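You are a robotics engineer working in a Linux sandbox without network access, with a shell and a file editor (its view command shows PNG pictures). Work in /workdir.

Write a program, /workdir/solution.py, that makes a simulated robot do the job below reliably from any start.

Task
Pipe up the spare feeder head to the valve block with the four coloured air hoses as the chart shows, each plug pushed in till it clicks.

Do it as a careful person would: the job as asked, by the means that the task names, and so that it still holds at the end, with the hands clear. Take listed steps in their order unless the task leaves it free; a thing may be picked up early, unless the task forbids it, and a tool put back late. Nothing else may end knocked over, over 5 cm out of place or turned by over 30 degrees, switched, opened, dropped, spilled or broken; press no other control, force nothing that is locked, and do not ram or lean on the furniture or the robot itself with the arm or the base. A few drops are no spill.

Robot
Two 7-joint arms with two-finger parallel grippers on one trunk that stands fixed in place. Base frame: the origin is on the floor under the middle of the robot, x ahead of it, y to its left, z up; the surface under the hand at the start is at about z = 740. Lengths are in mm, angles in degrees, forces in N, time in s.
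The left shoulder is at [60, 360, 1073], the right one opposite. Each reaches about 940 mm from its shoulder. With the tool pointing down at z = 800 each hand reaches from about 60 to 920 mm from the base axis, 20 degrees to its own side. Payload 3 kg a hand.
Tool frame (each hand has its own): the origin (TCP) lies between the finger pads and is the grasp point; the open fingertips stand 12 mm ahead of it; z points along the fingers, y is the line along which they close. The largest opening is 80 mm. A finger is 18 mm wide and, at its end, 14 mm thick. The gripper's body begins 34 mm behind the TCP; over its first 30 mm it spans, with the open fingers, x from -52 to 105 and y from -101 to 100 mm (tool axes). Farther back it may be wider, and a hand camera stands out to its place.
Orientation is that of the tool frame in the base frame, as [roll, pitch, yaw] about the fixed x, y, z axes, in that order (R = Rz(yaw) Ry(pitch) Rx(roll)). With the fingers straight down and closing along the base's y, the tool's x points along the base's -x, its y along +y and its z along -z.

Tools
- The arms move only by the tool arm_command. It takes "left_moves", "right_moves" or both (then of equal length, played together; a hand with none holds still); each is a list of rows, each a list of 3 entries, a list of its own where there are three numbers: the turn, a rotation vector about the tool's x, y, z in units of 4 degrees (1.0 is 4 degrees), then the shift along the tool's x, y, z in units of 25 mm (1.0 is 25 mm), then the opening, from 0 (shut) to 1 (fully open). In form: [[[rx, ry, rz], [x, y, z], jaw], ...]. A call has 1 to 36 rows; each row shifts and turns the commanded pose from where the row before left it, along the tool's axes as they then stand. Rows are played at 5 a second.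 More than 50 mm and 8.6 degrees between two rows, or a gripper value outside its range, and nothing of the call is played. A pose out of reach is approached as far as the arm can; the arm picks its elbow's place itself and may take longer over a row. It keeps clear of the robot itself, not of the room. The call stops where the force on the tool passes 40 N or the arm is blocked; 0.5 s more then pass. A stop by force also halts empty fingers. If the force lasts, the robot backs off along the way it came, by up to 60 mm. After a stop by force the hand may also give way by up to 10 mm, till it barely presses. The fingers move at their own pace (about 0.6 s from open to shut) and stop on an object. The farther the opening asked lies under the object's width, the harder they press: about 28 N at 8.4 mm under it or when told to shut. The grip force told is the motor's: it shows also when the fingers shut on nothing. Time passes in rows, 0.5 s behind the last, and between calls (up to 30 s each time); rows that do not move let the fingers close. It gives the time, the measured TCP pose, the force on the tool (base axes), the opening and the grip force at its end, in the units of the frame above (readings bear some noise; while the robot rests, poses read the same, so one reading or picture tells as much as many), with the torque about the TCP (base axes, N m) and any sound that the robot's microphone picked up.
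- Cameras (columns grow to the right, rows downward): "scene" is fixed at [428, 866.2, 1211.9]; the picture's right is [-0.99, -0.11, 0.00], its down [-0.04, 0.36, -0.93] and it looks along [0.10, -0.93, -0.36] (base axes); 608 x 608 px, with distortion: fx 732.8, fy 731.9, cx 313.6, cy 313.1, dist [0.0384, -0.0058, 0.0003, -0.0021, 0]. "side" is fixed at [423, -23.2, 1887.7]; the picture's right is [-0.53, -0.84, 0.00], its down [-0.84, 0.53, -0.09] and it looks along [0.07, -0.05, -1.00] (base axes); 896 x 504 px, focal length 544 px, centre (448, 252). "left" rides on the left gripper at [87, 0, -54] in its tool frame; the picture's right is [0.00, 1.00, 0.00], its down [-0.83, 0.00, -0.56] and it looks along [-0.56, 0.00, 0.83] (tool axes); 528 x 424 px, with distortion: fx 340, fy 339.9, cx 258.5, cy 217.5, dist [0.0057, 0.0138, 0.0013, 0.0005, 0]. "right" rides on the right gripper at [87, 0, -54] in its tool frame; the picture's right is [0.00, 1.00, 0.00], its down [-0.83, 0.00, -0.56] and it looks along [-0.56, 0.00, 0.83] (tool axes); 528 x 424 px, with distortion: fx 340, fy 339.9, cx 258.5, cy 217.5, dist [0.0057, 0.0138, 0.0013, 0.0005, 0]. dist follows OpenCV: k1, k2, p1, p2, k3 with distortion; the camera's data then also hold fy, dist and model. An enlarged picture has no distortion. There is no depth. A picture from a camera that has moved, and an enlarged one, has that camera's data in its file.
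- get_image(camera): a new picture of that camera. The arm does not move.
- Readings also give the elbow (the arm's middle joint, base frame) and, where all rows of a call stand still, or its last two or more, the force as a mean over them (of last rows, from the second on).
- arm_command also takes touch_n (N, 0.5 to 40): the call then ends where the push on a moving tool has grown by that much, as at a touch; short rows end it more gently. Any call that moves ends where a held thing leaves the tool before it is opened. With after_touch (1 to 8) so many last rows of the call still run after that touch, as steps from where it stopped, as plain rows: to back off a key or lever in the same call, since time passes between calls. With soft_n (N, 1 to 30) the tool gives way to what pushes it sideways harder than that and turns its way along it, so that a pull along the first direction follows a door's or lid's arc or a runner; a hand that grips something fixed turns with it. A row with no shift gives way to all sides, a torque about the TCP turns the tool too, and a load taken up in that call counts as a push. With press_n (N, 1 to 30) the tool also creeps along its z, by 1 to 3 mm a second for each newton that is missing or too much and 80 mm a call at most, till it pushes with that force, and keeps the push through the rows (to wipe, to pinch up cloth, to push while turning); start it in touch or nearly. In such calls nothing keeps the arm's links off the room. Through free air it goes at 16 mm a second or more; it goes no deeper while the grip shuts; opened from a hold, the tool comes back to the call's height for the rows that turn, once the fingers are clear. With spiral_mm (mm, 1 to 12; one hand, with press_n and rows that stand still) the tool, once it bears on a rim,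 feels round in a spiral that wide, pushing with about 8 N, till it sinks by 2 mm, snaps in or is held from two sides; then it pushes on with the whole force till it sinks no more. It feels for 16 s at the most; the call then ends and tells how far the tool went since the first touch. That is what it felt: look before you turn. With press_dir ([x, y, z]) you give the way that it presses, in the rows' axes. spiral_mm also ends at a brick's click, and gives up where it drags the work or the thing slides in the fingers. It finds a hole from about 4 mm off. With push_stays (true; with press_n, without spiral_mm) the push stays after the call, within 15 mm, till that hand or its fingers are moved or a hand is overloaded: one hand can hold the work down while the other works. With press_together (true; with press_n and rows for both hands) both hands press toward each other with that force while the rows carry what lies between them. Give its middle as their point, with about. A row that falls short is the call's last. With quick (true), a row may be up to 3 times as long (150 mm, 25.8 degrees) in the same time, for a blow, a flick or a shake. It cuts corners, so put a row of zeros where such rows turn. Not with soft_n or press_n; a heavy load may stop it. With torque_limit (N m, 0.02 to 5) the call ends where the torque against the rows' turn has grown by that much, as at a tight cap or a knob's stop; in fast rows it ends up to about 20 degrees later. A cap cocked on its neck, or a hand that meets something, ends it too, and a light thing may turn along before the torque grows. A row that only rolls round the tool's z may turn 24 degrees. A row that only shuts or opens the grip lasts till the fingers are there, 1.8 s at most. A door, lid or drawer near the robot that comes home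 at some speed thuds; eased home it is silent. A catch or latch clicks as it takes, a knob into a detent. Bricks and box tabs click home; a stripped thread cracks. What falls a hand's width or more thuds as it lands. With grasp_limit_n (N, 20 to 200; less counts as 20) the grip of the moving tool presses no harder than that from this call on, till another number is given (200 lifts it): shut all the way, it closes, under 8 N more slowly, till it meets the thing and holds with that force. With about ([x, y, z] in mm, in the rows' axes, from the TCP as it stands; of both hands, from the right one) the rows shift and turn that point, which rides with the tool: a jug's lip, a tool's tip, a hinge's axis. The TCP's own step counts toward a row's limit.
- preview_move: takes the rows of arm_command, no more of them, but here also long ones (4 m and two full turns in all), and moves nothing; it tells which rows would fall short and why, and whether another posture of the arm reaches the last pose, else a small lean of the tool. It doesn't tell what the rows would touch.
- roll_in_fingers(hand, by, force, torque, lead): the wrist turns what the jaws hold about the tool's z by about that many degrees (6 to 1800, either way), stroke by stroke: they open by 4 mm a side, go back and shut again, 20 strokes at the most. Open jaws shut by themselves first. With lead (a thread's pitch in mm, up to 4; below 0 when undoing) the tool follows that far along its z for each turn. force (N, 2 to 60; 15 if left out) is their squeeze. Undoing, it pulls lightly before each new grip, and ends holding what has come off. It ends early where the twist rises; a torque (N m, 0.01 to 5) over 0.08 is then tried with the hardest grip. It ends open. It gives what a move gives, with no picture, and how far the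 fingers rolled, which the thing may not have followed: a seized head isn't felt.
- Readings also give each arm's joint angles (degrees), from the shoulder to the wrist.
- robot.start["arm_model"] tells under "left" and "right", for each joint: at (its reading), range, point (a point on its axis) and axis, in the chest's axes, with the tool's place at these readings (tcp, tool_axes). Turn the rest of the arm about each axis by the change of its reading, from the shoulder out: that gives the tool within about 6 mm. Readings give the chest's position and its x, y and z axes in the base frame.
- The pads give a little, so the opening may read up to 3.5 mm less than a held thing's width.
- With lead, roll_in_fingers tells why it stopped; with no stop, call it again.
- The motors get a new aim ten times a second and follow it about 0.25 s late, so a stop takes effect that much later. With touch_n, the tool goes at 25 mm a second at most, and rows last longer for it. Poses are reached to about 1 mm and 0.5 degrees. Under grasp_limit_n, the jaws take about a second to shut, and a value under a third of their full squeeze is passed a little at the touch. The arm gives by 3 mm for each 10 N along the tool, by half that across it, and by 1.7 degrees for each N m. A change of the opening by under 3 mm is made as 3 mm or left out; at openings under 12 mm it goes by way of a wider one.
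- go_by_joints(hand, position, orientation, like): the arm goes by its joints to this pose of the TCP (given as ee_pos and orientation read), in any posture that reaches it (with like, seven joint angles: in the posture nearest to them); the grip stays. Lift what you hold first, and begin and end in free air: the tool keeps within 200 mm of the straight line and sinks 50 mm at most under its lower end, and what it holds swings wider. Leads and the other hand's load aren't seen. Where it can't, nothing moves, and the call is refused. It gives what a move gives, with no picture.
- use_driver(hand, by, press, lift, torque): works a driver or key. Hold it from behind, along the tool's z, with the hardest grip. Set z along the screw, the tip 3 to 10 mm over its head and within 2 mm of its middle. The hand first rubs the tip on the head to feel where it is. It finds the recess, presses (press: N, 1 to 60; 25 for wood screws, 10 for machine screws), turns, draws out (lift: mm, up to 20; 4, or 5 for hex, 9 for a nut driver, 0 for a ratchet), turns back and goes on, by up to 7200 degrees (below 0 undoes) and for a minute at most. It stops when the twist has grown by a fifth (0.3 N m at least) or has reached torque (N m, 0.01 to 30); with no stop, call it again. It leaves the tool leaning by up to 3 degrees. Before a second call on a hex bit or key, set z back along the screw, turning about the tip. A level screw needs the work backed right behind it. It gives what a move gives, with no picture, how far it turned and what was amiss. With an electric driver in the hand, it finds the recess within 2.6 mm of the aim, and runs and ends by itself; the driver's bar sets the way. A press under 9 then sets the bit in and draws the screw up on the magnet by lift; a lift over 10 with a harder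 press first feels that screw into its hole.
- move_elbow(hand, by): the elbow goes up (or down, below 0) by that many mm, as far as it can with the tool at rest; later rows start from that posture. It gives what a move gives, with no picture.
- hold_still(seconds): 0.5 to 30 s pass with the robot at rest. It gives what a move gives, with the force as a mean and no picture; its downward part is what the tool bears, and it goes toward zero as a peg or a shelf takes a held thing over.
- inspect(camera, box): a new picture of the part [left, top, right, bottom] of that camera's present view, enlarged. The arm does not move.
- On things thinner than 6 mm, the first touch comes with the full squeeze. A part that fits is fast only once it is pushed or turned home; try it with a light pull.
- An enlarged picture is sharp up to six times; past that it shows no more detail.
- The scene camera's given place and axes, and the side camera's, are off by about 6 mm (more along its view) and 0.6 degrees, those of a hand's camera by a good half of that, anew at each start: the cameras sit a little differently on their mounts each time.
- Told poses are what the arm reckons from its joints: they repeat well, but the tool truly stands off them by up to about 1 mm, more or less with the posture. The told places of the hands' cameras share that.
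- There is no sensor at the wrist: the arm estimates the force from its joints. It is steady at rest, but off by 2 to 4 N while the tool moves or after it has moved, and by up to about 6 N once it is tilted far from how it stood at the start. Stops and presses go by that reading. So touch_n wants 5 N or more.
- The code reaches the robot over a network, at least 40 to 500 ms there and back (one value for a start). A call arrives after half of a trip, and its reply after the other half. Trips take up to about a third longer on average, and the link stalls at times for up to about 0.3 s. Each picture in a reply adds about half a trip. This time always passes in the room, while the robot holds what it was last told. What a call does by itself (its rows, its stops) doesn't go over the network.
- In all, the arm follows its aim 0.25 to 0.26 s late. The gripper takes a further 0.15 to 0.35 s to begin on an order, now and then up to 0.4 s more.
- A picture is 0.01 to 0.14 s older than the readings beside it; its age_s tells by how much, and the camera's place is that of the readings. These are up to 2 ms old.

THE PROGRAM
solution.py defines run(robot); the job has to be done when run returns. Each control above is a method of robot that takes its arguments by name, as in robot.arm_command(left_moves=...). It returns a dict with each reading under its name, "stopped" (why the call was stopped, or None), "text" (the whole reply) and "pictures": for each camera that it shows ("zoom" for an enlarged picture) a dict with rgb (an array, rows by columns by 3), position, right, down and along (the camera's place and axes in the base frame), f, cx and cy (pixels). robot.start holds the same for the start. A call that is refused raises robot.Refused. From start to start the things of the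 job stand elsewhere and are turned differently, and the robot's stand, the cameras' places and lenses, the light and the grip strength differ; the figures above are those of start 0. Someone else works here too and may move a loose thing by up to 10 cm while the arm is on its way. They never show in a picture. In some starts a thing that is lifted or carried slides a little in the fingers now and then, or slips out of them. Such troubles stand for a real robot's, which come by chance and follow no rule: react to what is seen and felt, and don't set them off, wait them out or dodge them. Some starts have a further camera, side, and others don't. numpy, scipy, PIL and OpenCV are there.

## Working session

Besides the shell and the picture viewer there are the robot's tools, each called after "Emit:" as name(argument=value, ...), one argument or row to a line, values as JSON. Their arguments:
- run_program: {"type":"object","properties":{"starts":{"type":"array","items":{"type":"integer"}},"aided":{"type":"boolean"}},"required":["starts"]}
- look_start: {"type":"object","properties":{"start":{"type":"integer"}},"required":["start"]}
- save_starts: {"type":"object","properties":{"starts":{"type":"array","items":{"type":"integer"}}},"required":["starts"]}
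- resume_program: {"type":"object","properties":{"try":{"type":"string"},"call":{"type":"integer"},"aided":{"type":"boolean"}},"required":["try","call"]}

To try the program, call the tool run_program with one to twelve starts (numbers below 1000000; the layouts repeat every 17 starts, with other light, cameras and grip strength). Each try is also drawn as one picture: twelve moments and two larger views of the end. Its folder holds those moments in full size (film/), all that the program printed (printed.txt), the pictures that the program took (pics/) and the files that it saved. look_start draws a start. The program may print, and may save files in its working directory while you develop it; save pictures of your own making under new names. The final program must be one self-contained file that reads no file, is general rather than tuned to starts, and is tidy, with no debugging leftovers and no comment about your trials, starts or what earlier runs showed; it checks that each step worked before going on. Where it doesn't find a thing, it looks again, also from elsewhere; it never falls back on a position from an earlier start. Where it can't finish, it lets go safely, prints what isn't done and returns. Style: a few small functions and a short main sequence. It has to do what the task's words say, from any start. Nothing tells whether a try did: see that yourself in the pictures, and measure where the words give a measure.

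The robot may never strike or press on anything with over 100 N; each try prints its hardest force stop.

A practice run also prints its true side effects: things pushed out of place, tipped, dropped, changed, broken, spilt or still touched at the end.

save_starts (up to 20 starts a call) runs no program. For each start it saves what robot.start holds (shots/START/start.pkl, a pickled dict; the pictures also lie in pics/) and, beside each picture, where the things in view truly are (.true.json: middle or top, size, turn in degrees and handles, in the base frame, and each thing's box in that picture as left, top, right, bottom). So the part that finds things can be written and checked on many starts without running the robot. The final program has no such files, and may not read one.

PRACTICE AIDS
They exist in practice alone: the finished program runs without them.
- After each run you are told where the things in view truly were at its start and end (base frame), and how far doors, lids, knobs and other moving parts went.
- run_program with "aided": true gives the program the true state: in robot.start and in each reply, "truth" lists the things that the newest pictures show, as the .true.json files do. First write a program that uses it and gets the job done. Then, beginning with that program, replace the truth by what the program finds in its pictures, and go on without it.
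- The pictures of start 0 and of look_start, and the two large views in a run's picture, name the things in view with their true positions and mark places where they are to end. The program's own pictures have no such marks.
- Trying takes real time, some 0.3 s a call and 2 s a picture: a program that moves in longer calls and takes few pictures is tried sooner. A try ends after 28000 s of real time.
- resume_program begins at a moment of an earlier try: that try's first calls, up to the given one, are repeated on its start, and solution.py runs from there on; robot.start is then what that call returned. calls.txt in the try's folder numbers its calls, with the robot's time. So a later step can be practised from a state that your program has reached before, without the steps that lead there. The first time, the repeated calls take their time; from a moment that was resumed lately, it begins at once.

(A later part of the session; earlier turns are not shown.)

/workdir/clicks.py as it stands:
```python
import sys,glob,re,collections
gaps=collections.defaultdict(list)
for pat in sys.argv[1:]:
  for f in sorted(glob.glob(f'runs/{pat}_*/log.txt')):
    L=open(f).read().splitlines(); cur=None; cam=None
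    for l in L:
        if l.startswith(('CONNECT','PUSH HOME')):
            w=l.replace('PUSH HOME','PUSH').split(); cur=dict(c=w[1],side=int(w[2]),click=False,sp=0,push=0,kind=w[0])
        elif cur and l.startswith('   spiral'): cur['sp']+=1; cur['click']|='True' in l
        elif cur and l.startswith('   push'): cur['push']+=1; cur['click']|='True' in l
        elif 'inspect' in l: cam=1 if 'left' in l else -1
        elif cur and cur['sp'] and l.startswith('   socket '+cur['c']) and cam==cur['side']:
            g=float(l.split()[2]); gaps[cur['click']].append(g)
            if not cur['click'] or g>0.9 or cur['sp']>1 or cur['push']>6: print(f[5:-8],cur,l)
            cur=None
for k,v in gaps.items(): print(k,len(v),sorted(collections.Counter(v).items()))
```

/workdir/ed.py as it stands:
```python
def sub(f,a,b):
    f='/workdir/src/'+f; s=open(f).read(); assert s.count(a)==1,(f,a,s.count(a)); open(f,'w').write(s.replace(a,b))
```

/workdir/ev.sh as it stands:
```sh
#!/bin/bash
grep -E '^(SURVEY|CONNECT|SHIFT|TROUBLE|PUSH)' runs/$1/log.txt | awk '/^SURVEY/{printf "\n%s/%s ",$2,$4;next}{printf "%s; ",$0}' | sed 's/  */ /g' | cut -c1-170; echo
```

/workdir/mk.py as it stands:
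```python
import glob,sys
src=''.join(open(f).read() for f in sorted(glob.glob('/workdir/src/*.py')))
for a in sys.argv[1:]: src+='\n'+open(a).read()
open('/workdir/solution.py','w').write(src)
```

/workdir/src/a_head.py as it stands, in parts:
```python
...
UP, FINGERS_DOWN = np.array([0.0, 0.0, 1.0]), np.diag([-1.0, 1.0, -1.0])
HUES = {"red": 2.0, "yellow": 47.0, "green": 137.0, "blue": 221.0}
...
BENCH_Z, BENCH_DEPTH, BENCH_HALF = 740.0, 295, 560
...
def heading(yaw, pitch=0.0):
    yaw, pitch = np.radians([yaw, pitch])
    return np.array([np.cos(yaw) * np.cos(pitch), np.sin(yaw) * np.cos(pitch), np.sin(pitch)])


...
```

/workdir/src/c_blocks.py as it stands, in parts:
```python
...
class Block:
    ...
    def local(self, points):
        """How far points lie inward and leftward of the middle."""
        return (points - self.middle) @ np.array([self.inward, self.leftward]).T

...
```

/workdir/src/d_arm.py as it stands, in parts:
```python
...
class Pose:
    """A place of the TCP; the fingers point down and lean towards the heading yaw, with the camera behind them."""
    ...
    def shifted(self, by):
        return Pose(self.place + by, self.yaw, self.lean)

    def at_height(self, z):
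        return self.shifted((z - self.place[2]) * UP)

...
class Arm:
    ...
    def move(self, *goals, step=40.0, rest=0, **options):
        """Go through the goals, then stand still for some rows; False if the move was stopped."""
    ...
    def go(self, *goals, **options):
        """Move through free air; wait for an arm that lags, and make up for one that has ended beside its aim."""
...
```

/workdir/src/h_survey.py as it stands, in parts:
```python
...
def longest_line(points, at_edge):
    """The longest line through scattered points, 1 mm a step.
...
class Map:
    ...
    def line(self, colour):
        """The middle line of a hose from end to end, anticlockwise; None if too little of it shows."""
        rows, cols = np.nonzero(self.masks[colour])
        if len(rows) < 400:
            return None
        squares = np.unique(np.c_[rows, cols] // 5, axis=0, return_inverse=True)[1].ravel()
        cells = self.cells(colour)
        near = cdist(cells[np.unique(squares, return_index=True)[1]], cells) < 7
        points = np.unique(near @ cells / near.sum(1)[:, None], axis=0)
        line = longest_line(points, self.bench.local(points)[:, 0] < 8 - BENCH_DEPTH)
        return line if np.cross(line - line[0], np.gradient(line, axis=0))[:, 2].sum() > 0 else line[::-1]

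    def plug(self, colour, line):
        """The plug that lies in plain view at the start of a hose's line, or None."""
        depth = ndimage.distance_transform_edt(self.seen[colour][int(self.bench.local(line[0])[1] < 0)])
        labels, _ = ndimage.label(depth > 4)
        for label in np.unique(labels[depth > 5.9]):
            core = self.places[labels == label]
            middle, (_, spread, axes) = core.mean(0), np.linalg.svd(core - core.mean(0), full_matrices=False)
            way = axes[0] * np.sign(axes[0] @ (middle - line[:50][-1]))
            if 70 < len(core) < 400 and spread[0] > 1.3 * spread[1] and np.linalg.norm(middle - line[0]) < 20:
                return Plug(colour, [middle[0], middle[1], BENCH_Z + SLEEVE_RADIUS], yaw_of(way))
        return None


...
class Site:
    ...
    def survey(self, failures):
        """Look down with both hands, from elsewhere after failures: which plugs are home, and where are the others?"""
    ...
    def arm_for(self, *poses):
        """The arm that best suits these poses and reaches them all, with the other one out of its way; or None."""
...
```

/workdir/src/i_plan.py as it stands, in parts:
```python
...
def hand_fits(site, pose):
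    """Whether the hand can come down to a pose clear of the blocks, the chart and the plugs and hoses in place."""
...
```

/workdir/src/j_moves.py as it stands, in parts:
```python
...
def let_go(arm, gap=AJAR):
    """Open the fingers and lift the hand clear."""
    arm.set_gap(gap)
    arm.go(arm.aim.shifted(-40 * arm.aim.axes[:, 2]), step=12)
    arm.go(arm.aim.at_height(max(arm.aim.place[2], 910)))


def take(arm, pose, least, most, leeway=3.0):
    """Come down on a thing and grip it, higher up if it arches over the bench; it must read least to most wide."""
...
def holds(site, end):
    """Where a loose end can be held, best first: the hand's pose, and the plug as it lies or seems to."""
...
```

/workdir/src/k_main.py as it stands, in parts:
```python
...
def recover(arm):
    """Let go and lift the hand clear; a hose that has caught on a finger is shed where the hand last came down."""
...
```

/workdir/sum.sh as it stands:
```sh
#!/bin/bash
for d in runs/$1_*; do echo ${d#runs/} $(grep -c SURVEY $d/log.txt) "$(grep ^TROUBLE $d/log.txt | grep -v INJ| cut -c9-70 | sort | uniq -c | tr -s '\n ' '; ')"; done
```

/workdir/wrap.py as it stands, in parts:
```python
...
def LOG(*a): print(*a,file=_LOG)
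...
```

View /workdir/v/a.png

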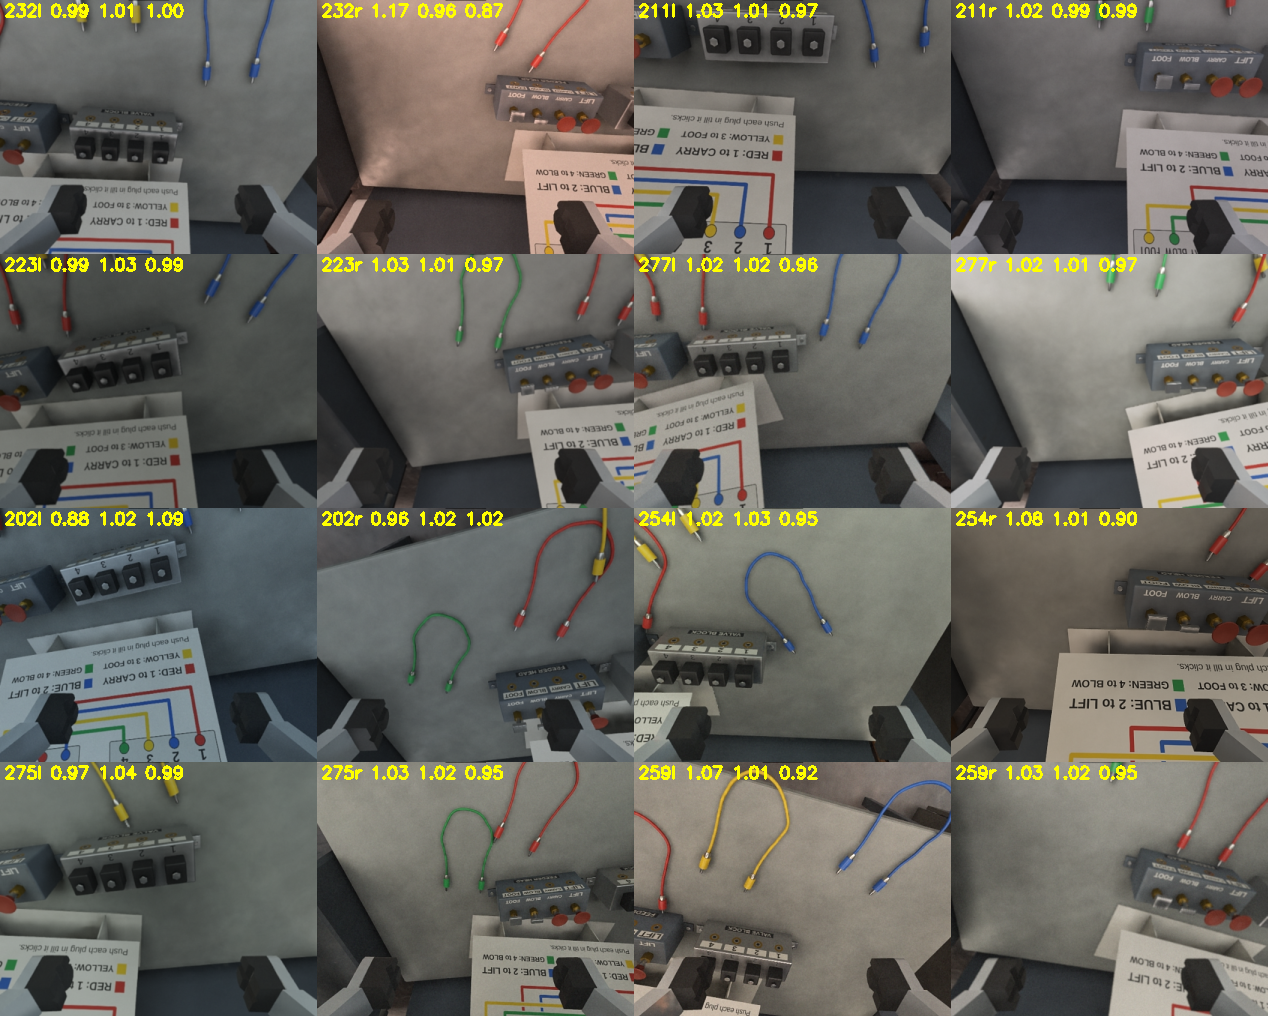

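```bash
cd /workdir && python3 mk.py wrap.py && df -h /workdir | tail -1 && ./ev.sh 027_start109 && grep -B5 -A6 "^TROUBLE" runs/027_start109/log.txt | cut -c1-220
```

```text
/dev/vda        252G  3.6G   78G   5% /

0/0 SHIFT yellow 1 right lean 20 [-50.4 173.6] -8 -> [-117. 215.] -4; 
1/0 SHIFT yellow -1 left lean 20 [-58.4 87.1] -4 -> [-187. 89.4] -2; 
2/0 CONNECT red 1 left [-101.3 12.6] 20; 
3/1 CONNECT red -1 left [-129.6 5.5] -56; 
4/2 SHIFT green 1 left lean 0 [-105.3 -207.4] -8 -> [-171.2 -210. ] -8; 
5/2 CONNECT green 1 left [ -99.5 -203.4] 8; 
6/3 CONNECT green -1 left [-157.2 -150.7] -69; 
7/4 CONNECT yellow -1 left [-170.4 82. ] -21; 
8/5 SHIFT yellow 1 left lean 0 [-193.1 -40.2] 69 -> [-228.9 -172.1] 43; 
9/5 CONNECT yellow 1 right [-215.6 -97.1] 88; TROUBLE the right hand did not arrive (out of reach); 
10/6 SHIFT blue -1 left lean 0 [-69.3 276.1] -17 -> [-205.1 274.3] -17; 
11/6 SHIFT blue -1 right lean 0 [-120.7 288.6] 19 -> [-178.1 289.3] 19; 
12/6 CONNECT blue -1 left [-105.3 301. ] 10; 
13/7 CONNECT blue 1 left [-178.9 152.5] 79; 
14/8 

# 306 439.3 r 4  [539.4, -19.1, 796.2] [-179.9, 18.4, 178.7] F [-2.6, -0.4, 1.7] o 13.7 J [45, 48, -4, 87, 162, -33, -122] 
# 307 440.6 r 2  [538.8, -20.1, 795.4] [-179.9, 18.4, 178.7] F [-0.9, 0.2, -0.5] o 24.8 J [45, 48, -4, 87, 162, -33, -122] 
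# 308 442.0 r 4  [528.5, -20.6, 822.8] [179.6, 18.7, 178.5] F [-0.5, 0.3, -1.3] o 24.8 J [46, 44, -4, 91, 161, -33, -120] ['right hand out of reach, approached as far as the arm can: row 4 (row 4: joint 5, 6 at its end (
# 309 443.7 r 6  [528.5, -20.6, 822.6] [179.6, 18.7, 178.5] F [-0.5, 0.5, -1.2] o 24.8 J [46, 44, -4, 91, 161, -33, -120] 
# 310 444.7 r 7  [527.3, -20.0, 827.7] [179.2, 19.0, 178.4] F [-0.3, -0.2, -1.9] o 24.8 J [46, 43, -4, 92, 161, -33, -120] ['right hand out of reach, approached as far as the arm can: row 2 (row 2: joint 5, 6 at its end 
TROUBLE the right hand did not arrive (out of reach)
# 311 445.6 r 2  [527.3, -20.0, 827.5] [179.2, 19.0, 178.4] F [-0.3, -0.2, -2.0] o 24.8 J [46, 43, -4, 92, 161, -33, -120] 
# 312 446.8 r 4  [518.6, -21.4, 845.3] [179.4, 19.5, 178.5] F [-1.3, 1.4, -0.1] o 24.8 J [49, 40, -6, 94, 163, -33, -121] ['right hand out of reach, approached as far as the arm can: row 3 (row 3: joint 5, 6 at its end (
# 313 448.6 r 6  [518.8, -21.5, 845.3] [179.4, 19.5, 178.4] F [-1.1, 1.3, -0.1] o 24.8 J [49, 40, -6, 94, 163, -33, -121] 
# 314 449.5 r 8  [517.2, -21.9, 851.4] [179.0, 19.8, 178.8] F [-0.9, 0.4, -1.0] o 24.8 J [49, 39, -6, 95, 162, -32, -121] ['right hand out of reach, approached as far as the arm can: row 2 (row 2: joint 5, 6 at its end (
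# 315 450.8 r 13  [514.7, -31.1, 857.4] [178.8, 18.9, 178.7] F [-1.0, 0.4, -1.4] o 79.9 J [47, 37, -5, 97, 163, -33, -122] ['right hand out of reach, approached as far as the arm can: row 1 (row 1: joint 5, 6 at its end 
# 316 452.6 r 6  [514.7, -31.1, 857.3] [178.8, 18.9, 178.7] F [-1.0, 0.3, -1.5] o 79.9 J [47, 37, -5, 97, 163, -33, -122] 
```

Emit:
run_program(
  starts=[232,223,277,202,254,259,217,285,279,290,230,113],
)

```text
start 232: the program ran to its end; ended at 407 s after 299 calls; force stops 0; side effects: none; picture: runs/033_start232/film.png
truly, at the start (base frame, mm): red air hose middle [478.0, -176.0, 743.0]; red hose plug middle [597.0, -191.0, 747.0], turned -119.0 degrees; red hose plug middle [554.0, -270.0, 747.0], turned -119.0 degrees; blue air hose middle [462.0, 273.0, 743.0]; blue hose plug middle [571.0, 325.0, 747.0], turned -86.0 degrees; blue hose plug middle [576.0, 235.0, 747.0], turned -86.0 degrees; yellow air hose middle [367.0, 61.0, 742.0]; yellow hose plug middle [479.0, 104.0, 747.0], turned -91.0 degrees; yellow hose plug middle [478.0, 15.0, 747.0], turned -91.0 degrees; green air hose middle [334.0, -266.0, 742.0]; green hose plug middle [451.0, -238.0, 747.0], turned -98.0 degrees; green hose plug middle [438.0, -325.0, 747.0], turned -98.0 degrees; hose chart middle [877.0, -7.0, 913.0], turned -93.0 degrees
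truly, at the end (base frame, mm): red air hose middle [559.0, 8.0, 771.0]; red hose plug middle [651.0, 150.0, 790.0], turned -94.0 degrees; red hose plug middle [627.0, -147.0, 790.0], turned -95.0 degrees; blue air hose middle [537.0, 9.0, 772.0]; blue hose plug middle [648.0, 104.0, 790.0], turned -95.0 degrees; blue hose plug middle [630.0, -101.0, 790.0], turned -95.0 degrees; yellow air hose middle [550.0, -83.0, 773.0]; yellow hose plug middle [644.0, 58.0, 790.0], turned -94.0 degrees; yellow hose plug middle [619.0, -238.0, 790.0], turned -96.0 degrees; green air hose middle [530.0, -81.0, 770.0]; green hose plug middle [640.0, 12.0, 790.0], turned -95.0 degrees; green hose plug middle [623.0, -193.0, 790.0], turned -95.0 degrees; hose chart middle [877.0, -7.0, 913.0], turned -93.0 degrees
All eight plugs are clicked in.

start 223: the program ran to its end; ended at 503 s after 356 calls; force stops 0; side effects: none; picture: runs/033_start223/film.png
truly, at the start (base frame, mm): red air hose middle [479.0, 153.0, 743.0]; red hose plug middle [595.0, 184.0, 747.0], turned -98.0 degrees; red hose plug middle [585.0, 95.0, 747.0], turned -97.0 degrees; blue air hose middle [448.0, 527.0, 743.0]; blue hose plug middle [569.0, 527.0, 747.0], turned -112.0 degrees; blue hose plug middle [535.0, 444.0, 747.0], turned -112.0 degrees; yellow air hose middle [367.0, 209.0, 744.0]; yellow hose plug middle [474.0, 280.0, 747.0], turned -75.0 degrees; yellow hose plug middle [483.0, 171.0, 748.0], turned -85.0 degrees; green air hose middle [542.0, -97.0, 743.0]; green hose plug middle [659.0, -72.0, 747.0], turned -100.0 degrees; green hose plug middle [644.0, -161.0, 747.0], turned -100.0 degrees; hose chart middle [869.0, 212.0, 913.0], turned -83.0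 degrees
truly, at the end (base frame, mm): red air hose middle [537.0, 188.0, 771.0]; red hose plug middle [587.0, 350.0, 790.0], turned -77.0 degrees; red hose plug middle [646.0, 58.0, 790.0], turned -79.0 degrees; blue air hose middle [516.0, 182.0, 771.0]; blue hose plug middle [596.0, 305.0, 790.0], turned -79.0 degrees; blue hose plug middle [637.0, 103.0, 790.0], turned -79.0 degrees; yellow air hose middle [555.0, 98.0, 773.0]; yellow hose plug middle [605.0, 260.0, 790.0], turned -78.0 degrees; yellow hose plug middle [664.0, -32.0, 790.0], turned -79.0 degrees; green air hose middle [534.0, 95.0, 770.0]; green hose plug middle [614.0, 215.0, 790.0], turned -78.0 degrees; green hose plug middle [655.0, 13.0, 790.0], turned -79.0 degrees
All eight plugs are clicked in.

start 277: the program ran to its end; ended at 463 s after 329 calls; force stops 0; side effects: none; picture: runs/033_start277/film.png
truly, at the start (base frame, mm): red air hose middle [556.0, 34.0, 750.0]; red hose plug middle [675.0, 65.0, 747.0], turned -103.0 degrees; red hose plug middle [655.0, -23.0, 747.0], turned -103.0 degrees; blue air hose middle [599.0, 381.0, 743.0]; blue hose plug middle [718.0, 402.0, 747.0], turned -102.0 degrees; blue hose plug middle [699.0, 314.0, 747.0], turned -102.0 degrees; yellow air hose middle [451.0, -45.0, 743.0]; yellow hose plug middle [517.0, 57.0, 747.0], turned -54.0 degrees; yellow hose plug middle [569.0, -16.0, 747.0], turned -54.0 degrees; green air hose middle [479.0, -219.0, 743.0]; green hose plug middle [595.0, -187.0, 747.0], turned -96.0 degrees; green hose plug middle [585.0, -277.0, 747.0], turned -96.0 degrees
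truly, at the end (base frame, mm): red air hose middle [609.0, 66.0, 773.0]; red hose plug middle [680.0, 222.0, 790.0], turned -85.0 degrees; red hose plug middle [699.0, -75.0, 790.0], turned -87.0 degrees; blue air hose middle [587.0, 66.0, 773.0]; blue hose plug middle [683.0, 177.0, 790.0], turned -87.0 degrees; blue hose plug middle [696.0, -29.0, 790.0], turned -86.0 degrees; yellow air hose middle [614.0, -23.0, 774.0]; yellow hose plug middle [686.0, 130.0, 790.0], turned -86.0 degrees; yellow hose plug middle [705.0, -167.0, 790.0], turned -88.0 degrees; green air hose middle [593.0, -23.0, 771.0]; green hose plug middle [689.0, 84.0, 790.0], turned -86.0 degrees; green hose plug middle [702.0, -121.0, 790.0], turned -87.0 degrees; hose chart middle [929.0, -5.0, 913.0], turned -73.0 degrees
All eight plugs are clicked in.

start 202: the program ran to its end; ended at 491 s after 332 calls; force stops 0; side effects: none; picture: runs/033_start202/film.png
truly, at the start (base frame, mm): red air hose middle [473.0, -77.0, 743.0]; red hose plug middle [593.0, -63.0, 747.0], turned -105.0 degrees; red hose plug middle [570.0, -150.0, 747.0], turned -105.0 degrees; blue air hose middle [467.0, 279.0, 743.0]; blue hose plug middle [553.0, 363.0, 747.0], turned -67.0 degrees; blue hose plug middle [588.0, 280.0, 747.0], turned -67.0 degrees; yellow air hose middle [354.0, -9.0, 740.0]; yellow hose plug middle [457.0, 54.0, 747.0], turned -79.0 degrees; yellow hose plug middle [471.0, -34.0, 748.0], turned -80.0 degrees; green air hose middle [629.0, -305.0, 743.0]; green hose plug middle [750.0, -296.0, 747.0], turned -108.0 degrees; green hose plug middle [722.0, -382.0, 747.0], turned -108.0 degrees; hose chart middle [903.0, 118.0, 913.0], turned -79.0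 degrees
truly, at the end (base frame, mm): red air hose middle [562.0, 58.0, 772.0]; red hose plug middle [607.0, 221.0, 790.0], turned -76.0 degrees; red hose plug middle [674.0, -69.0, 790.0], turned -78.0 degrees; blue air hose middle [542.0, 52.0, 770.0]; blue hose plug middle [617.0, 177.0, 790.0], turned -77.0 degrees; blue hose plug middle [664.0, -24.0, 790.0], turned -77.0 degrees; yellow air hose middle [582.0, -32.0, 774.0]; yellow hose plug middle [628.0, 131.0, 790.0], turned -75.0 degrees; yellow hose plug middle [695.0, -158.0, 790.0], turned -77.0 degrees; green air hose middle [562.0, -36.0, 773.0]; green hose plug middle [638.0, 87.0, 790.0], turned -77.0 degrees; green hose plug middle [685.0, -114.0, 791.0], turned -77.0 degrees
All eight plugs are clicked in.

start 254: the program ran to its end; ended at 524 s after 373 calls; force stops 0; side effects: none; picture: runs/033_start254/film.png
truly, at the start (base frame, mm): red air hose middle [540.0, 20.0, 743.0]; red hose plug middle [660.0, 8.0, 747.0], turned -118.0 degrees; red hose plug middle [618.0, -72.0, 747.0], turned -118.0 degrees; blue air hose middle [601.0, 272.0, 743.0]; blue hose plug middle [672.0, 369.0, 747.0], turned -58.0 degrees; blue hose plug middle [720.0, 292.0, 747.0], turned -58.0 degrees; yellow air hose middle [410.0, 52.0, 744.0]; yellow hose plug middle [489.0, 141.0, 747.0], turned -63.0 degrees; yellow hose plug middle [531.0, 61.0, 748.0], turned -64.0 degrees; green air hose middle [419.0, -296.0, 743.0]; green hose plug middle [504.0, -211.0, 747.0], turned -67.0 degrees; green hose plug middle [539.0, -294.0, 747.0], turned -67.0 degrees; hose chart middle [870.0, -116.0, 913.0], turned -91.0 degrees
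truly, at the end (base frame, mm): red air hose middle [583.0, 72.0, 773.0]; red hose plug middle [675.0, 214.0, 790.0], turned -94.0 degrees; red hose plug middle [652.0, -83.0, 790.0], turned -95.0 degrees; blue air hose middle [562.0, 73.0, 771.0]; blue hose plug middle [671.0, 168.0, 790.0], turned -95.0 degrees; blue hose plug middle [656.0, -37.0, 790.0], turned -95.0 degrees; yellow air hose middle [574.0, -20.0, 775.0]; yellow hose plug middle [668.0, 122.0, 790.0], turned -93.0 degrees; yellow hose plug middle [645.0, -175.0, 790.0], turned -95.0 degrees; green air hose middle [554.0, -18.0, 773.0]; green hose plug middle [664.0, 76.0, 790.0], turned -94.0 degrees; green hose plug middle [648.0, -129.0, 790.0], turned -94.0 degrees; hose chart middle [870.0, -116.0, 913.0], turned -91.0 degrees
All eight plugs are clicked in.

start 259: the program ran to its end; ended at 488 s after 335 calls; force stops 0; side effects: none; picture: runs/033_start259/film.png
truly, at the start (base frame, mm): red air hose middle [544.0, -75.0, 743.0]; red hose plug middle [664.0, -65.0, 747.0], turned -107.0 degrees; red hose plug middle [638.0, -151.0, 747.0], turned -107.0 degrees; blue air hose middle [499.0, 405.0, 741.0]; blue hose plug middle [617.0, 381.0, 747.0], turned -123.0 degrees; blue hose plug middle [569.0, 306.0, 747.0], turned -123.0 degrees; yellow air hose middle [492.0, 139.0, 743.0]; yellow hose plug middle [611.0, 124.0, 747.0], turned -119.0 degrees; yellow hose plug middle [568.0, 45.0, 747.0], turned -119.0 degrees; green air hose middle [396.0, -285.0, 743.0]; green hose plug middle [516.0, -279.0, 747.0], turned -109.0 degrees; green hose plug middle [487.0, -364.0, 747.0], turned -109.0 degrees; hose chart middle [946.0, -97.0, 913.0], turned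 -109.0 degrees
truly, at the end (base frame, mm): red air hose middle [628.0, 58.0, 772.0]; red hose plug middle [742.0, 183.0, 790.0], turned -103.0 degrees; red hose plug middle [670.0, -106.0, 790.0], turned -105.0 degrees; blue air hose middle [606.0, 62.0, 773.0]; blue hose plug middle [731.0, 138.0, 790.0], turned -103.0 degrees; blue hose plug middle [682.0, -61.0, 790.0], turned -104.0 degrees; yellow air hose middle [605.0, -31.0, 774.0]; yellow hose plug middle [720.0, 94.0, 790.0], turned -103.0 degrees; yellow hose plug middle [648.0, -195.0, 790.0], turned -105.0 degrees; green air hose middle [585.0, -25.0, 771.0]; green hose plug middle [709.0, 49.0, 790.0], turned -104.0 degrees; green hose plug middle [659.0, -151.0, 790.0], turned -104.0 degrees
All eight plugs are clicked in.

start 217: the program ran to its end; ended at 444 s after 327 calls; force stops 0; side effects: none; picture: runs/033_start217/film.png
truly, at the start (base frame, mm): red air hose middle [642.0, -79.0, 743.0]; red hose plug middle [744.0, -14.0, 747.0], turned -79.0 degrees; red hose plug middle [760.0, -102.0, 747.0], turned -79.0 degrees; blue air hose middle [432.0, 360.0, 743.0]; blue hose plug middle [553.0, 358.0, 747.0], turned -113.0 degrees; blue hose plug middle [518.0, 275.0, 747.0], turned -113.0 degrees; yellow air hose middle [520.0, 7.0, 743.0]; yellow hose plug middle [604.0, 94.0, 747.0], turned -66.0 degrees; yellow hose plug middle [641.0, 12.0, 747.0], turned -66.0 degrees; green air hose middle [587.0, -229.0, 743.0]; green hose plug middle [706.0, -212.0, 747.0], turned -104.0 degrees; green hose plug middle [685.0, -299.0, 747.0], turned -104.0 degrees
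truly, at the end (base frame, mm): red air hose middle [673.0, 47.0, 773.0]; red hose plug middle [725.0, 208.0, 790.0], turned -79.0 degrees; red hose plug middle [780.0, -84.0, 790.0], turned -80.0 degrees; blue air hose middle [652.0, 41.0, 773.0]; blue hose plug middle [733.0, 163.0, 790.0], turned -79.0 degrees; blue hose plug middle [771.0, -39.0, 790.0], turned -79.0 degrees; yellow air hose middle [689.0, -45.0, 775.0]; yellow hose plug middle [742.0, 117.0, 790.0], turned -78.0 degrees; yellow hose plug middle [797.0, -175.0, 790.0], turned -80.0 degrees; green air hose middle [668.0, -46.0, 772.0]; green hose plug middle [750.0, 73.0, 790.0], turned -79.0 degrees; green hose plug middle [788.0, -129.0, 790.0], turned -80.0 degrees
All eight plugs are clicked in.

start 285: the program ran to its end; ended at 471 s after 342 calls; force stops 0; side effects: none; picture: runs/033_start285/film.png
truly, at the start (base frame, mm): red air hose middle [642.0, -79.0, 743.0]; red hose plug middle [744.0, -14.0, 747.0], turned -79.0 degrees; red hose plug middle [760.0, -102.0, 747.0], turned -79.0 degrees; blue air hose middle [432.0, 360.0, 743.0]; blue hose plug middle [553.0, 358.0, 747.0], turned -113.0 degrees; blue hose plug middle [518.0, 275.0, 747.0], turned -113.0 degrees; yellow air hose middle [520.0, 7.0, 743.0]; yellow hose plug middle [604.0, 94.0, 747.0], turned -66.0 degrees; yellow hose plug middle [641.0, 12.0, 747.0], turned -66.0 degrees; green air hose middle [587.0, -229.0, 743.0]; green hose plug middle [706.0, -212.0, 747.0], turned -104.0 degrees; green hose plug middle [685.0, -299.0, 747.0], turned -104.0 degrees
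truly, at the end (base frame, mm): red air hose middle [673.0, 47.0, 771.0]; red hose plug middle [725.0, 208.0, 790.0], turned -79.0 degrees; red hose plug middle [780.0, -84.0, 790.0], turned -80.0 degrees; blue air hose middle [652.0, 41.0, 771.0]; blue hose plug middle [733.0, 163.0, 790.0], turned -79.0 degrees; blue hose plug middle [771.0, -39.0, 790.0], turned -80.0 degrees; yellow air hose middle [689.0, -44.0, 773.0]; yellow hose plug middle [742.0, 118.0, 790.0], turned -79.0 degrees; yellow hose plug middle [797.0, -175.0, 790.0], turned -80.0 degrees; green air hose middle [669.0, -46.0, 770.0]; green hose plug middle [750.0, 73.0, 790.0], turned -79.0 degrees; green hose plug middle [788.0, -129.0, 790.0], turned -80.0 degrees
All eight plugs are clicked in.

start 279: the program ran to its end; ended at 573 s after 371 calls; force stops 0; side effects: none; picture: runs/033_start279/film.png
truly, at the start (base frame, mm): red air hose middle [360.0, -181.0, 743.0]; red hose plug middle [454.0, -106.0, 747.0], turned -73.0 degrees; red hose plug middle [480.0, -192.0, 747.0], turned -73.0 degrees; blue air hose middle [516.0, 210.0, 743.0]; blue hose plug middle [608.0, 288.0, 747.0], turned -72.0 degrees; blue hose plug middle [637.0, 202.0, 747.0], turned -72.0 degrees; yellow air hose middle [400.0, 11.0, 743.0]; yellow hose plug middle [514.0, 51.0, 747.0], turned -93.0 degrees; yellow hose plug middle [510.0, -39.0, 747.0], turned -93.0 degrees; green air hose middle [390.0, -371.0, 743.0]; green hose plug middle [505.0, -332.0, 747.0], turned -93.0 degrees; green hose plug middle [500.0, -422.0, 747.0], turned -93.0 degrees
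truly, at the end (base frame, mm): red air hose middle [466.0, -75.0, 773.0]; red hose plug middle [550.0, 72.0, 790.0], turned -91.0 degrees; red hose plug middle [542.0, -225.0, 790.0], turned -92.0 degrees; blue air hose middle [444.0, -76.0, 773.0]; blue hose plug middle [549.0, 26.0, 790.0], turned -91.0 degrees; blue hose plug middle [544.0, -179.0, 790.0], turned -92.0 degrees; yellow air hose middle [461.0, -167.0, 778.0]; yellow hose plug middle [548.0, -20.0, 790.0], turned -90.0 degrees; yellow hose plug middle [540.0, -317.0, 790.0], turned -92.0 degrees; green air hose middle [443.0, -165.0, 767.0]; green hose plug middle [547.0, -66.0, 790.0], turned -91.0 degrees; green hose plug middle [541.0, -271.0, 790.0], turned -92.0 degrees
All eight plugs are clicked in.

start 290: the program ran to its end; ended at 409 s after 296 calls; force stops 0; side effects: none; picture: runs/033_start290/film.png
truly, at the start (base frame, mm): red air hose middle [378.0, -35.0, 743.0]; red hose plug middle [497.0, -47.0, 747.0], turned -118.0 degrees; red hose plug middle [455.0, -127.0, 747.0], turned -118.0 degrees; blue air hose middle [288.0, 437.0, 743.0]; blue hose plug middle [408.0, 424.0, 747.0], turned -118.0 degrees; blue hose plug middle [366.0, 345.0, 747.0], turned -118.0 degrees; yellow air hose middle [305.0, 257.0, 743.0]; yellow hose plug middle [425.0, 250.0, 747.0], turned -115.0 degrees; yellow hose plug middle [387.0, 168.0, 747.0], turned -115.0 degrees; green air hose middle [382.0, -312.0, 743.0]; green hose plug middle [451.0, -214.0, 747.0], turned -57.0 degrees; green hose plug middle [500.0, -289.0, 747.0], turned -57.0 degrees; hose chart middle [802.0, 13.0, 913.0], turned -97.0 degrees
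truly, at the end (base frame, mm): red air hose middle [475.0, 138.0, 772.0]; red hose plug middle [549.0, 290.0, 790.0], turned -87.0 degrees; red hose plug middle [562.0, -7.0, 790.0], turned -88.0 degrees; blue air hose middle [454.0, 136.0, 770.0]; blue hose plug middle [551.0, 244.0, 790.0], turned -87.0 degrees; blue hose plug middle [560.0, 39.0, 790.0], turned -88.0 degrees; yellow air hose middle [478.0, 46.0, 775.0]; yellow hose plug middle [553.0, 198.0, 790.0], turned -87.0 degrees; yellow hose plug middle [566.0, -99.0, 790.0], turned -88.0 degrees; green air hose middle [457.0, 46.0, 772.0]; green hose plug middle [555.0, 152.0, 790.0], turned -87.0 degrees; green hose plug middle [564.0, -53.0, 790.0], turned -88.0 degrees; hose chart middle [802.0, 13.0, 913.0], turned -97.0 degrees
All eight plugs are clicked in.

start 230: the program ran to its end; ended at 542 s after 352 calls; force stops 0; side effects: none; picture: runs/033_start230/film.png
truly, at the start (base frame, mm): red air hose middle [622.0, -47.0, 743.0]; red hose plug middle [742.0, -49.0, 747.0], turned -113.0 degrees; red hose plug middle [708.0, -132.0, 747.0], turned -113.0 degrees; blue air hose middle [536.0, 282.0, 743.0]; blue hose plug middle [637.0, 348.0, 747.0], turned -79.0 degrees; blue hose plug middle [654.0, 259.0, 747.0], turned -79.0 degrees; yellow air hose middle [474.0, 166.0, 743.0]; yellow hose plug middle [591.0, 197.0, 747.0], turned -97.0 degrees; yellow hose plug middle [580.0, 108.0, 747.0], turned -97.0 degrees; green air hose middle [693.0, -398.0, 743.0]; green hose plug middle [781.0, -316.0, 747.0], turned -69.0 degrees; green hose plug middle [813.0, -400.0, 747.0], turned -69.0 degrees
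truly, at the end (base frame, mm): red air hose middle [651.0, 68.0, 771.0]; red hose plug middle [705.0, 229.0, 790.0], turned -79.0 degrees; red hose plug middle [756.0, -64.0, 790.0], turned -81.0 degrees; blue air hose middle [631.0, 64.0, 769.0]; blue hose plug middle [713.0, 184.0, 790.0], turned -80.0 degrees; blue hose plug middle [748.0, -19.0, 790.0], turned -81.0 degrees; yellow air hose middle [666.0, -22.0, 774.0]; yellow hose plug middle [721.0, 139.0, 790.0], turned -80.0 degrees; yellow hose plug middle [772.0, -155.0, 790.0], turned -81.0 degrees; green air hose middle [645.0, -24.0, 772.0]; green hose plug middle [729.0, 93.0, 790.0], turned -80.0 degrees; green hose plug middle [764.0, -109.0, 790.0], turned -80.0 degrees; hose chart middle [943.0, 146.0, 913.0], turned -90.0 degrees
All eight plugs are clicked in.

start 113: the program ran to its end; ended at 453 s after 293 calls; force stops 0; side effects: none; picture: runs/033_start113/film.png
truly, at the start (base frame, mm): red air hose middle [478.0, -177.0, 743.0]; red hose plug middle [597.0, -191.0, 747.0], turned -119.0 degrees; red hose plug middle [554.0, -270.0, 747.0], turned -119.0 degrees; blue air hose middle [462.0, 273.0, 743.0]; blue hose plug middle [571.0, 324.0, 747.0], turned -86.0 degrees; blue hose plug middle [576.0, 235.0, 747.0], turned -86.0 degrees; yellow air hose middle [367.0, 61.0, 742.0]; yellow hose plug middle [479.0, 104.0, 747.0], turned -91.0 degrees; yellow hose plug middle [478.0, 15.0, 747.0], turned -91.0 degrees; green air hose middle [334.0, -266.0, 742.0]; green hose plug middle [451.0, -238.0, 747.0], turned -98.0 degrees; green hose plug middle [438.0, -326.0, 747.0], turned -98.0 degrees; hose chart middle [877.0, -8.0, 913.0], turned -93.0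 degrees
truly, at the end (base frame, mm): red air hose middle [559.0, 8.0, 772.0]; red hose plug middle [651.0, 150.0, 790.0], turned -94.0 degrees; red hose plug middle [627.0, -147.0, 790.0], turned -95.0 degrees; blue air hose middle [537.0, 8.0, 772.0]; blue hose plug middle [648.0, 104.0, 790.0], turned -95.0 degrees; blue hose plug middle [630.0, -101.0, 790.0], turned -95.0 degrees; yellow air hose middle [550.0, -84.0, 774.0]; yellow hose plug middle [644.0, 58.0, 790.0], turned -95.0 degrees; yellow hose plug middle [619.0, -239.0, 790.0], turned -96.0 degrees; green air hose middle [530.0, -81.0, 770.0]; green hose plug middle [640.0, 12.0, 790.0], turned -94.0 degrees; green hose plug middle [623.0, -193.0, 790.0], turned -95.0 degrees; hose chart middle [877.0, -8.0, 913.0], turned -93.0 degrees
All eight plugs are clicked in.
```

```bash
cd /workdir && ./sum.sh 033; python3 clicks.py 027 033; cat > margins.py <<'E'
import sys,glob,re,numpy as np
H=[];Ly=[];Sp=[];So=[]
num=lambda l:[float(x) for x in re.findall(r'-?\d+\.?\d*(?:e-?\d+)?',l)]
for pat in sys.argv[1:]:
  for f in sorted(glob.glob(f'runs/{pat}_*/log.txt')):
    for l in open(f):
        if l.startswith('   held'): H.append((f[5:-8],num(l)))
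        if l.startswith('   lying'): Ly.append((f[5:-8],num(l)))
        if l.startswith('   spiral'): Sp.append((f[5:-8],num(l)))
        if l.startswith('   socket'): So.append((f[5:-8],num(l)))
for name,D,cols in (('held',H,'lift pitch contrast'),('lying',Ly,'along side up yaw pitch misfit'),('spiral',Sp,'along side up'),('socket',So,'gap match')):
    for k,c in enumerate(cols.split()):
        s=sorted(D,key=lambda d:d[1][k]); print(name,c,len(s),'lo',[(a[4:],b[k]) for a,b in s[:3]],'med',s[len(s)//2][1][k],'hi',[(a[4:],b[k]) for a,b in s[-3:]])
E
python3 margins.py 024 027 033
```

```text
033_start113 10 
033_start202 12 
033_start217 12 
033_start223 13 
033_start230 13 
033_start232 10 
033_start254 13 
033_start259 12 
033_start277 12 
033_start279 14 
033_start285 12 
033_start290 10 
027_start108 {'c': 'yellow', 'side': 1, 'click': True, 'sp': 1, 'push': 8, 'kind': 'CONNECT'}    socket yellow -0.8 1.0
027_start109 {'c': 'yellow', 'side': 1, 'click': True, 'sp': 2, 'push': 6, 'kind': 'CONNECT'}    socket yellow -0.6 1.0
027_start114 {'c': 'yellow', 'side': -1, 'click': True, 'sp': 1, 'push': 8, 'kind': 'CONNECT'}    socket yellow -1.0 1.0
033_start254 {'c': 'yellow', 'side': 1, 'click': False, 'sp': 1, 'push': 17, 'kind': 'CONNECT'}    socket yellow 2.8 1.0
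033_start254 {'c': 'yellow', 'side': 1, 'click': True, 'sp': 1, 'push': 12, 'kind': 'PUSH'}    socket yellow -1.0 1.0
True 184 [(-1.8, 1), (-1.6, 4), (-1.4, 14), (-1.2, 24), (-1.0, 32), (-0.8, 37), (-0.6, 23), (-0.4, 24), (-0.2, 16), (0.0, 4), (0.2, 4), (0.4, 1)]
False 1 [(2.8, 1)]
held lift 274 lo [('start110', -3.4), ('start108', -3.3), ('start254', -2.6)] med 0.5 hi [('start65', 2.3), ('start105', 2.4), ('start285', 2.7)]
held pitch 274 lo [('start33', -6.2), ('start44', -5.9), ('start49', -3.3)] med 0.0 hi [('start61', 4.7), ('start259', 4.7), ('start111', 6.4)]
held contrast 274 lo [('start44', 0.11), ('start44', 0.12), ('start44', 0.18)] med 0.39 hi [('start113', 0.63), ('start36', 0.67), ('start33', 0.73)]
lying along 326 lo [('start49', -4.1), ('start49', -4.0), ('start36', -3.8)] med 0.1 hi [('start44', 4.5), ('start105', 4.9), ('start103', 6.2)]
lying side 326 lo [('start32', -2.8), ('start32', -2.7), ('start112', -2.4)] med -0.1 hi [('start49', 2.1), ('start65', 2.2), ('start44', 2.6)]
lying up 326 lo [('start49', -3.8), ('start49', -3.5), ('start44', -1.2)] med -0.0 hi [('start106', 2.0), ('start48', 2.1), ('start48', 2.1)]
lying yaw 326 lo [('start112', -8.0), ('start223', -7.0), ('start44', -6.0)] med 0.0 hi [('start285', 6.0), ('start109', 7.0), ('start102', 8.0)]
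lying pitch 326 lo [('start49', -6.9), ('start100', -6.3), ('start202', -6.1)] med 0.4 hi [('start279', 1.4), ('start49', 6.2), ('start49', 6.4)]
lying misfit 326 lo [('start43', 0.07), ('start110', 0.07), ('start33', 0.08)] med 0.13 hi [('start232', 0.33), ('start49', 1.27), ('start49', 1.52)]
spiral along 276 lo [('start109', -16.7), ('start285', -5.7), ('start102', -3.7)] med 1.1 hi [('start61', 4.7), ('start33', 5.0), ('start232', 6.2)]
spiral side 276 lo [('start44', -2.1), ('start44', -2.0), ('start44', -1.7)] med -0.0 hi [('start103', 1.6), ('start103', 1.7), ('start103', 1.8)]
spiral up 276 lo [('start44', -2.0), ('start109', -1.6), ('start277', -1.4)] med 0.2 hi [('start49', 2.1), ('start102', 2.8), ('start48', 3.0)]
socket gap 1523 lo [('start254', -1.8), ('start254', -1.8), ('start254', -1.8)] med -0.6 hi [('start49', 0.8), ('start254', 2.8), ('start49', 4.6)]
socket match 1523 lo [('start27', 0.99), ('start27', 0.99), ('start27', 0.99)] med 1.0 hi [('start290', 1.0), ('start290', 1.0), ('start290', 1.0)]
```

```bash
cd /workdir && cat > t45.py <<'E'
import glob,cv2,numpy as np,collections
D=collections.defaultdict(list)
for f in sorted(glob.glob('runs/0[1-9][0-9]_*/map00.png')):
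    if f[5:8] in('025','026','022','023'): continue
    s=int(f.split('start')[1].split('/')[0]); im=cv2.imread(f)
    if im.shape[0]!=335: continue
    D[s%17].append((f[5:-10],np.array([np.argwhere((im==b).all(2)).mean(0) for b in ((0,0,255),(0,255,255),(0,255,0),(255,140,0))])))
for l in sorted(D):
    m=np.median([c for _,c in D[l]],0)
    print(l,[(n.replace('start',''),int(np.linalg.norm(c-m,axis=1).max())) for n,c in D[l]])
E
python3 t45.py
```

```text
0 [('017_0', 1), ('018_0', 1), ('020_17', 1), ('027_102', 2)]
1 [('019_1', 0), ('020_1', 0), ('020_18', 4), ('027_103', 4), ('033_290', 1)]
2 [('017_2', 0), ('018_2', 1), ('020_19', 1), ('024_36', 1), ('033_223', 1)]
3 [('019_3', 1), ('021_20', 1), ('027_105', 0)]
4 [('019_4', 0), ('021_21', 1), ('027_106', 1), ('033_259', 2)]
5 [('018_5', 2), ('021_22', 1), ('024_39', 0), ('033_277', 3)]
6 [('019_6', 2), ('020_23', 2), ('027_108', 0)]
7 [('019_7', 1), ('020_24', 1), ('020_7', 0), ('027_109', 1), ('033_279', 1)]
8 [('019_8', 2), ('020_25', 0), ('027_110', 1)]
9 [('019_9', 4), ('021_26', 1), ('024_43', 0), ('027_111', 1), ('033_230', 3)]
10 [('018_10', 1), ('021_27', 0), ('024_27', 1), ('024_44', 1), ('024_61', 0), ('027_112', 1)]
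11 [('019_11', 1), ('021_28', 1), ('033_113', 0), ('033_232', 0)]
12 [('019_12', 2), ('021_29', 3), ('027_114', 1)]
13 [('019_13', 2), ('024_30', 1), ('033_217', 3), ('033_285', 1)]
14 [('019_14', 2), ('020_14', 2), ('020_31', 1), ('021_31', 1), ('024_48', 2), ('024_65', 1)]
15 [('018_15', 2), ('019_15', 3), ('024_32', 1), ('024_49', 0), ('027_100', 0), ('033_202', 0)]
16 [('018_16', 1), ('024_33', 1), ('033_254', 0)]
```

```bash
cd /workdir && python3 - <<'E'
from ed import sub
sub('h_survey.py','''        line = longest_line(points, self.bench.local(points)[:, 0] < 8 - BENCH_DEPTH)
''','''        line = longest_line(points, self.bench.local(points)[:, 0] < 8 - BENCH_DEPTH)
        if len(line) < 60:
            return None
''')
sub('h_survey.py','line[:50][-1]','line[49]')
E
cat > scramble.py <<'E'

# ======== development: drag the hoses about at random first, to get other layouts
_pipe_up=pipe_up
def pipe_up(site):
    r=np.random.default_rng(int(site.arms[0].robot.start['pictures']['left']['rgb'].sum()))
    for colour in r.permutation(list(HUES)):
        try:
            site.survey(0)
            end=[e for e in site.ends if e.colour==colour][r.integers(2)]
            H=[g for g,_ in holds(site,end) if not g.lean]
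            for _ in range(200 if H else 0):
                grip=H[r.integers(len(H))]; turn=r.uniform(-35,35); by=r.uniform(50,130)*heading(r.uniform(0,360))
                drop=Pose(grip.place+by+2*UP,grip.yaw+turn,0)
                i,l=site.bench.local(Rotation.from_euler('z',turn,True).apply(end.line[[0,-1]]-grip.place)+drop.place).T
                if i.min()<-215 or i.max()>-35 or abs(l).max()>480 or site.bench.local(drop.place)[0]<-280 or not hand_fits(site,drop): continue
                arm=site.arm_for(grip.at_height(900),grip,drop,drop.at_height(900))
                if not arm: continue
                LOG('SCRAMBLE',colour,by,turn)
                arm.go(grip.at_height(900)); take(arm,grip,1.0,11.0)
                arm.move(arm.aim.shifted(20*UP),drop.shifted(20*UP),step=5,touch_n=10)
                arm.move(arm.aim.at_height(drop.place[2]),step=5,touch_n=10); let_go(arm)
                break
        except Trouble as t:
            LOG('SCRAMBLE failed',t)
            for arm in site.arms: recover(arm)
    _pipe_up(site)
E
python3 mk.py wrap.py scramble.py
```

```text
(no output)
```

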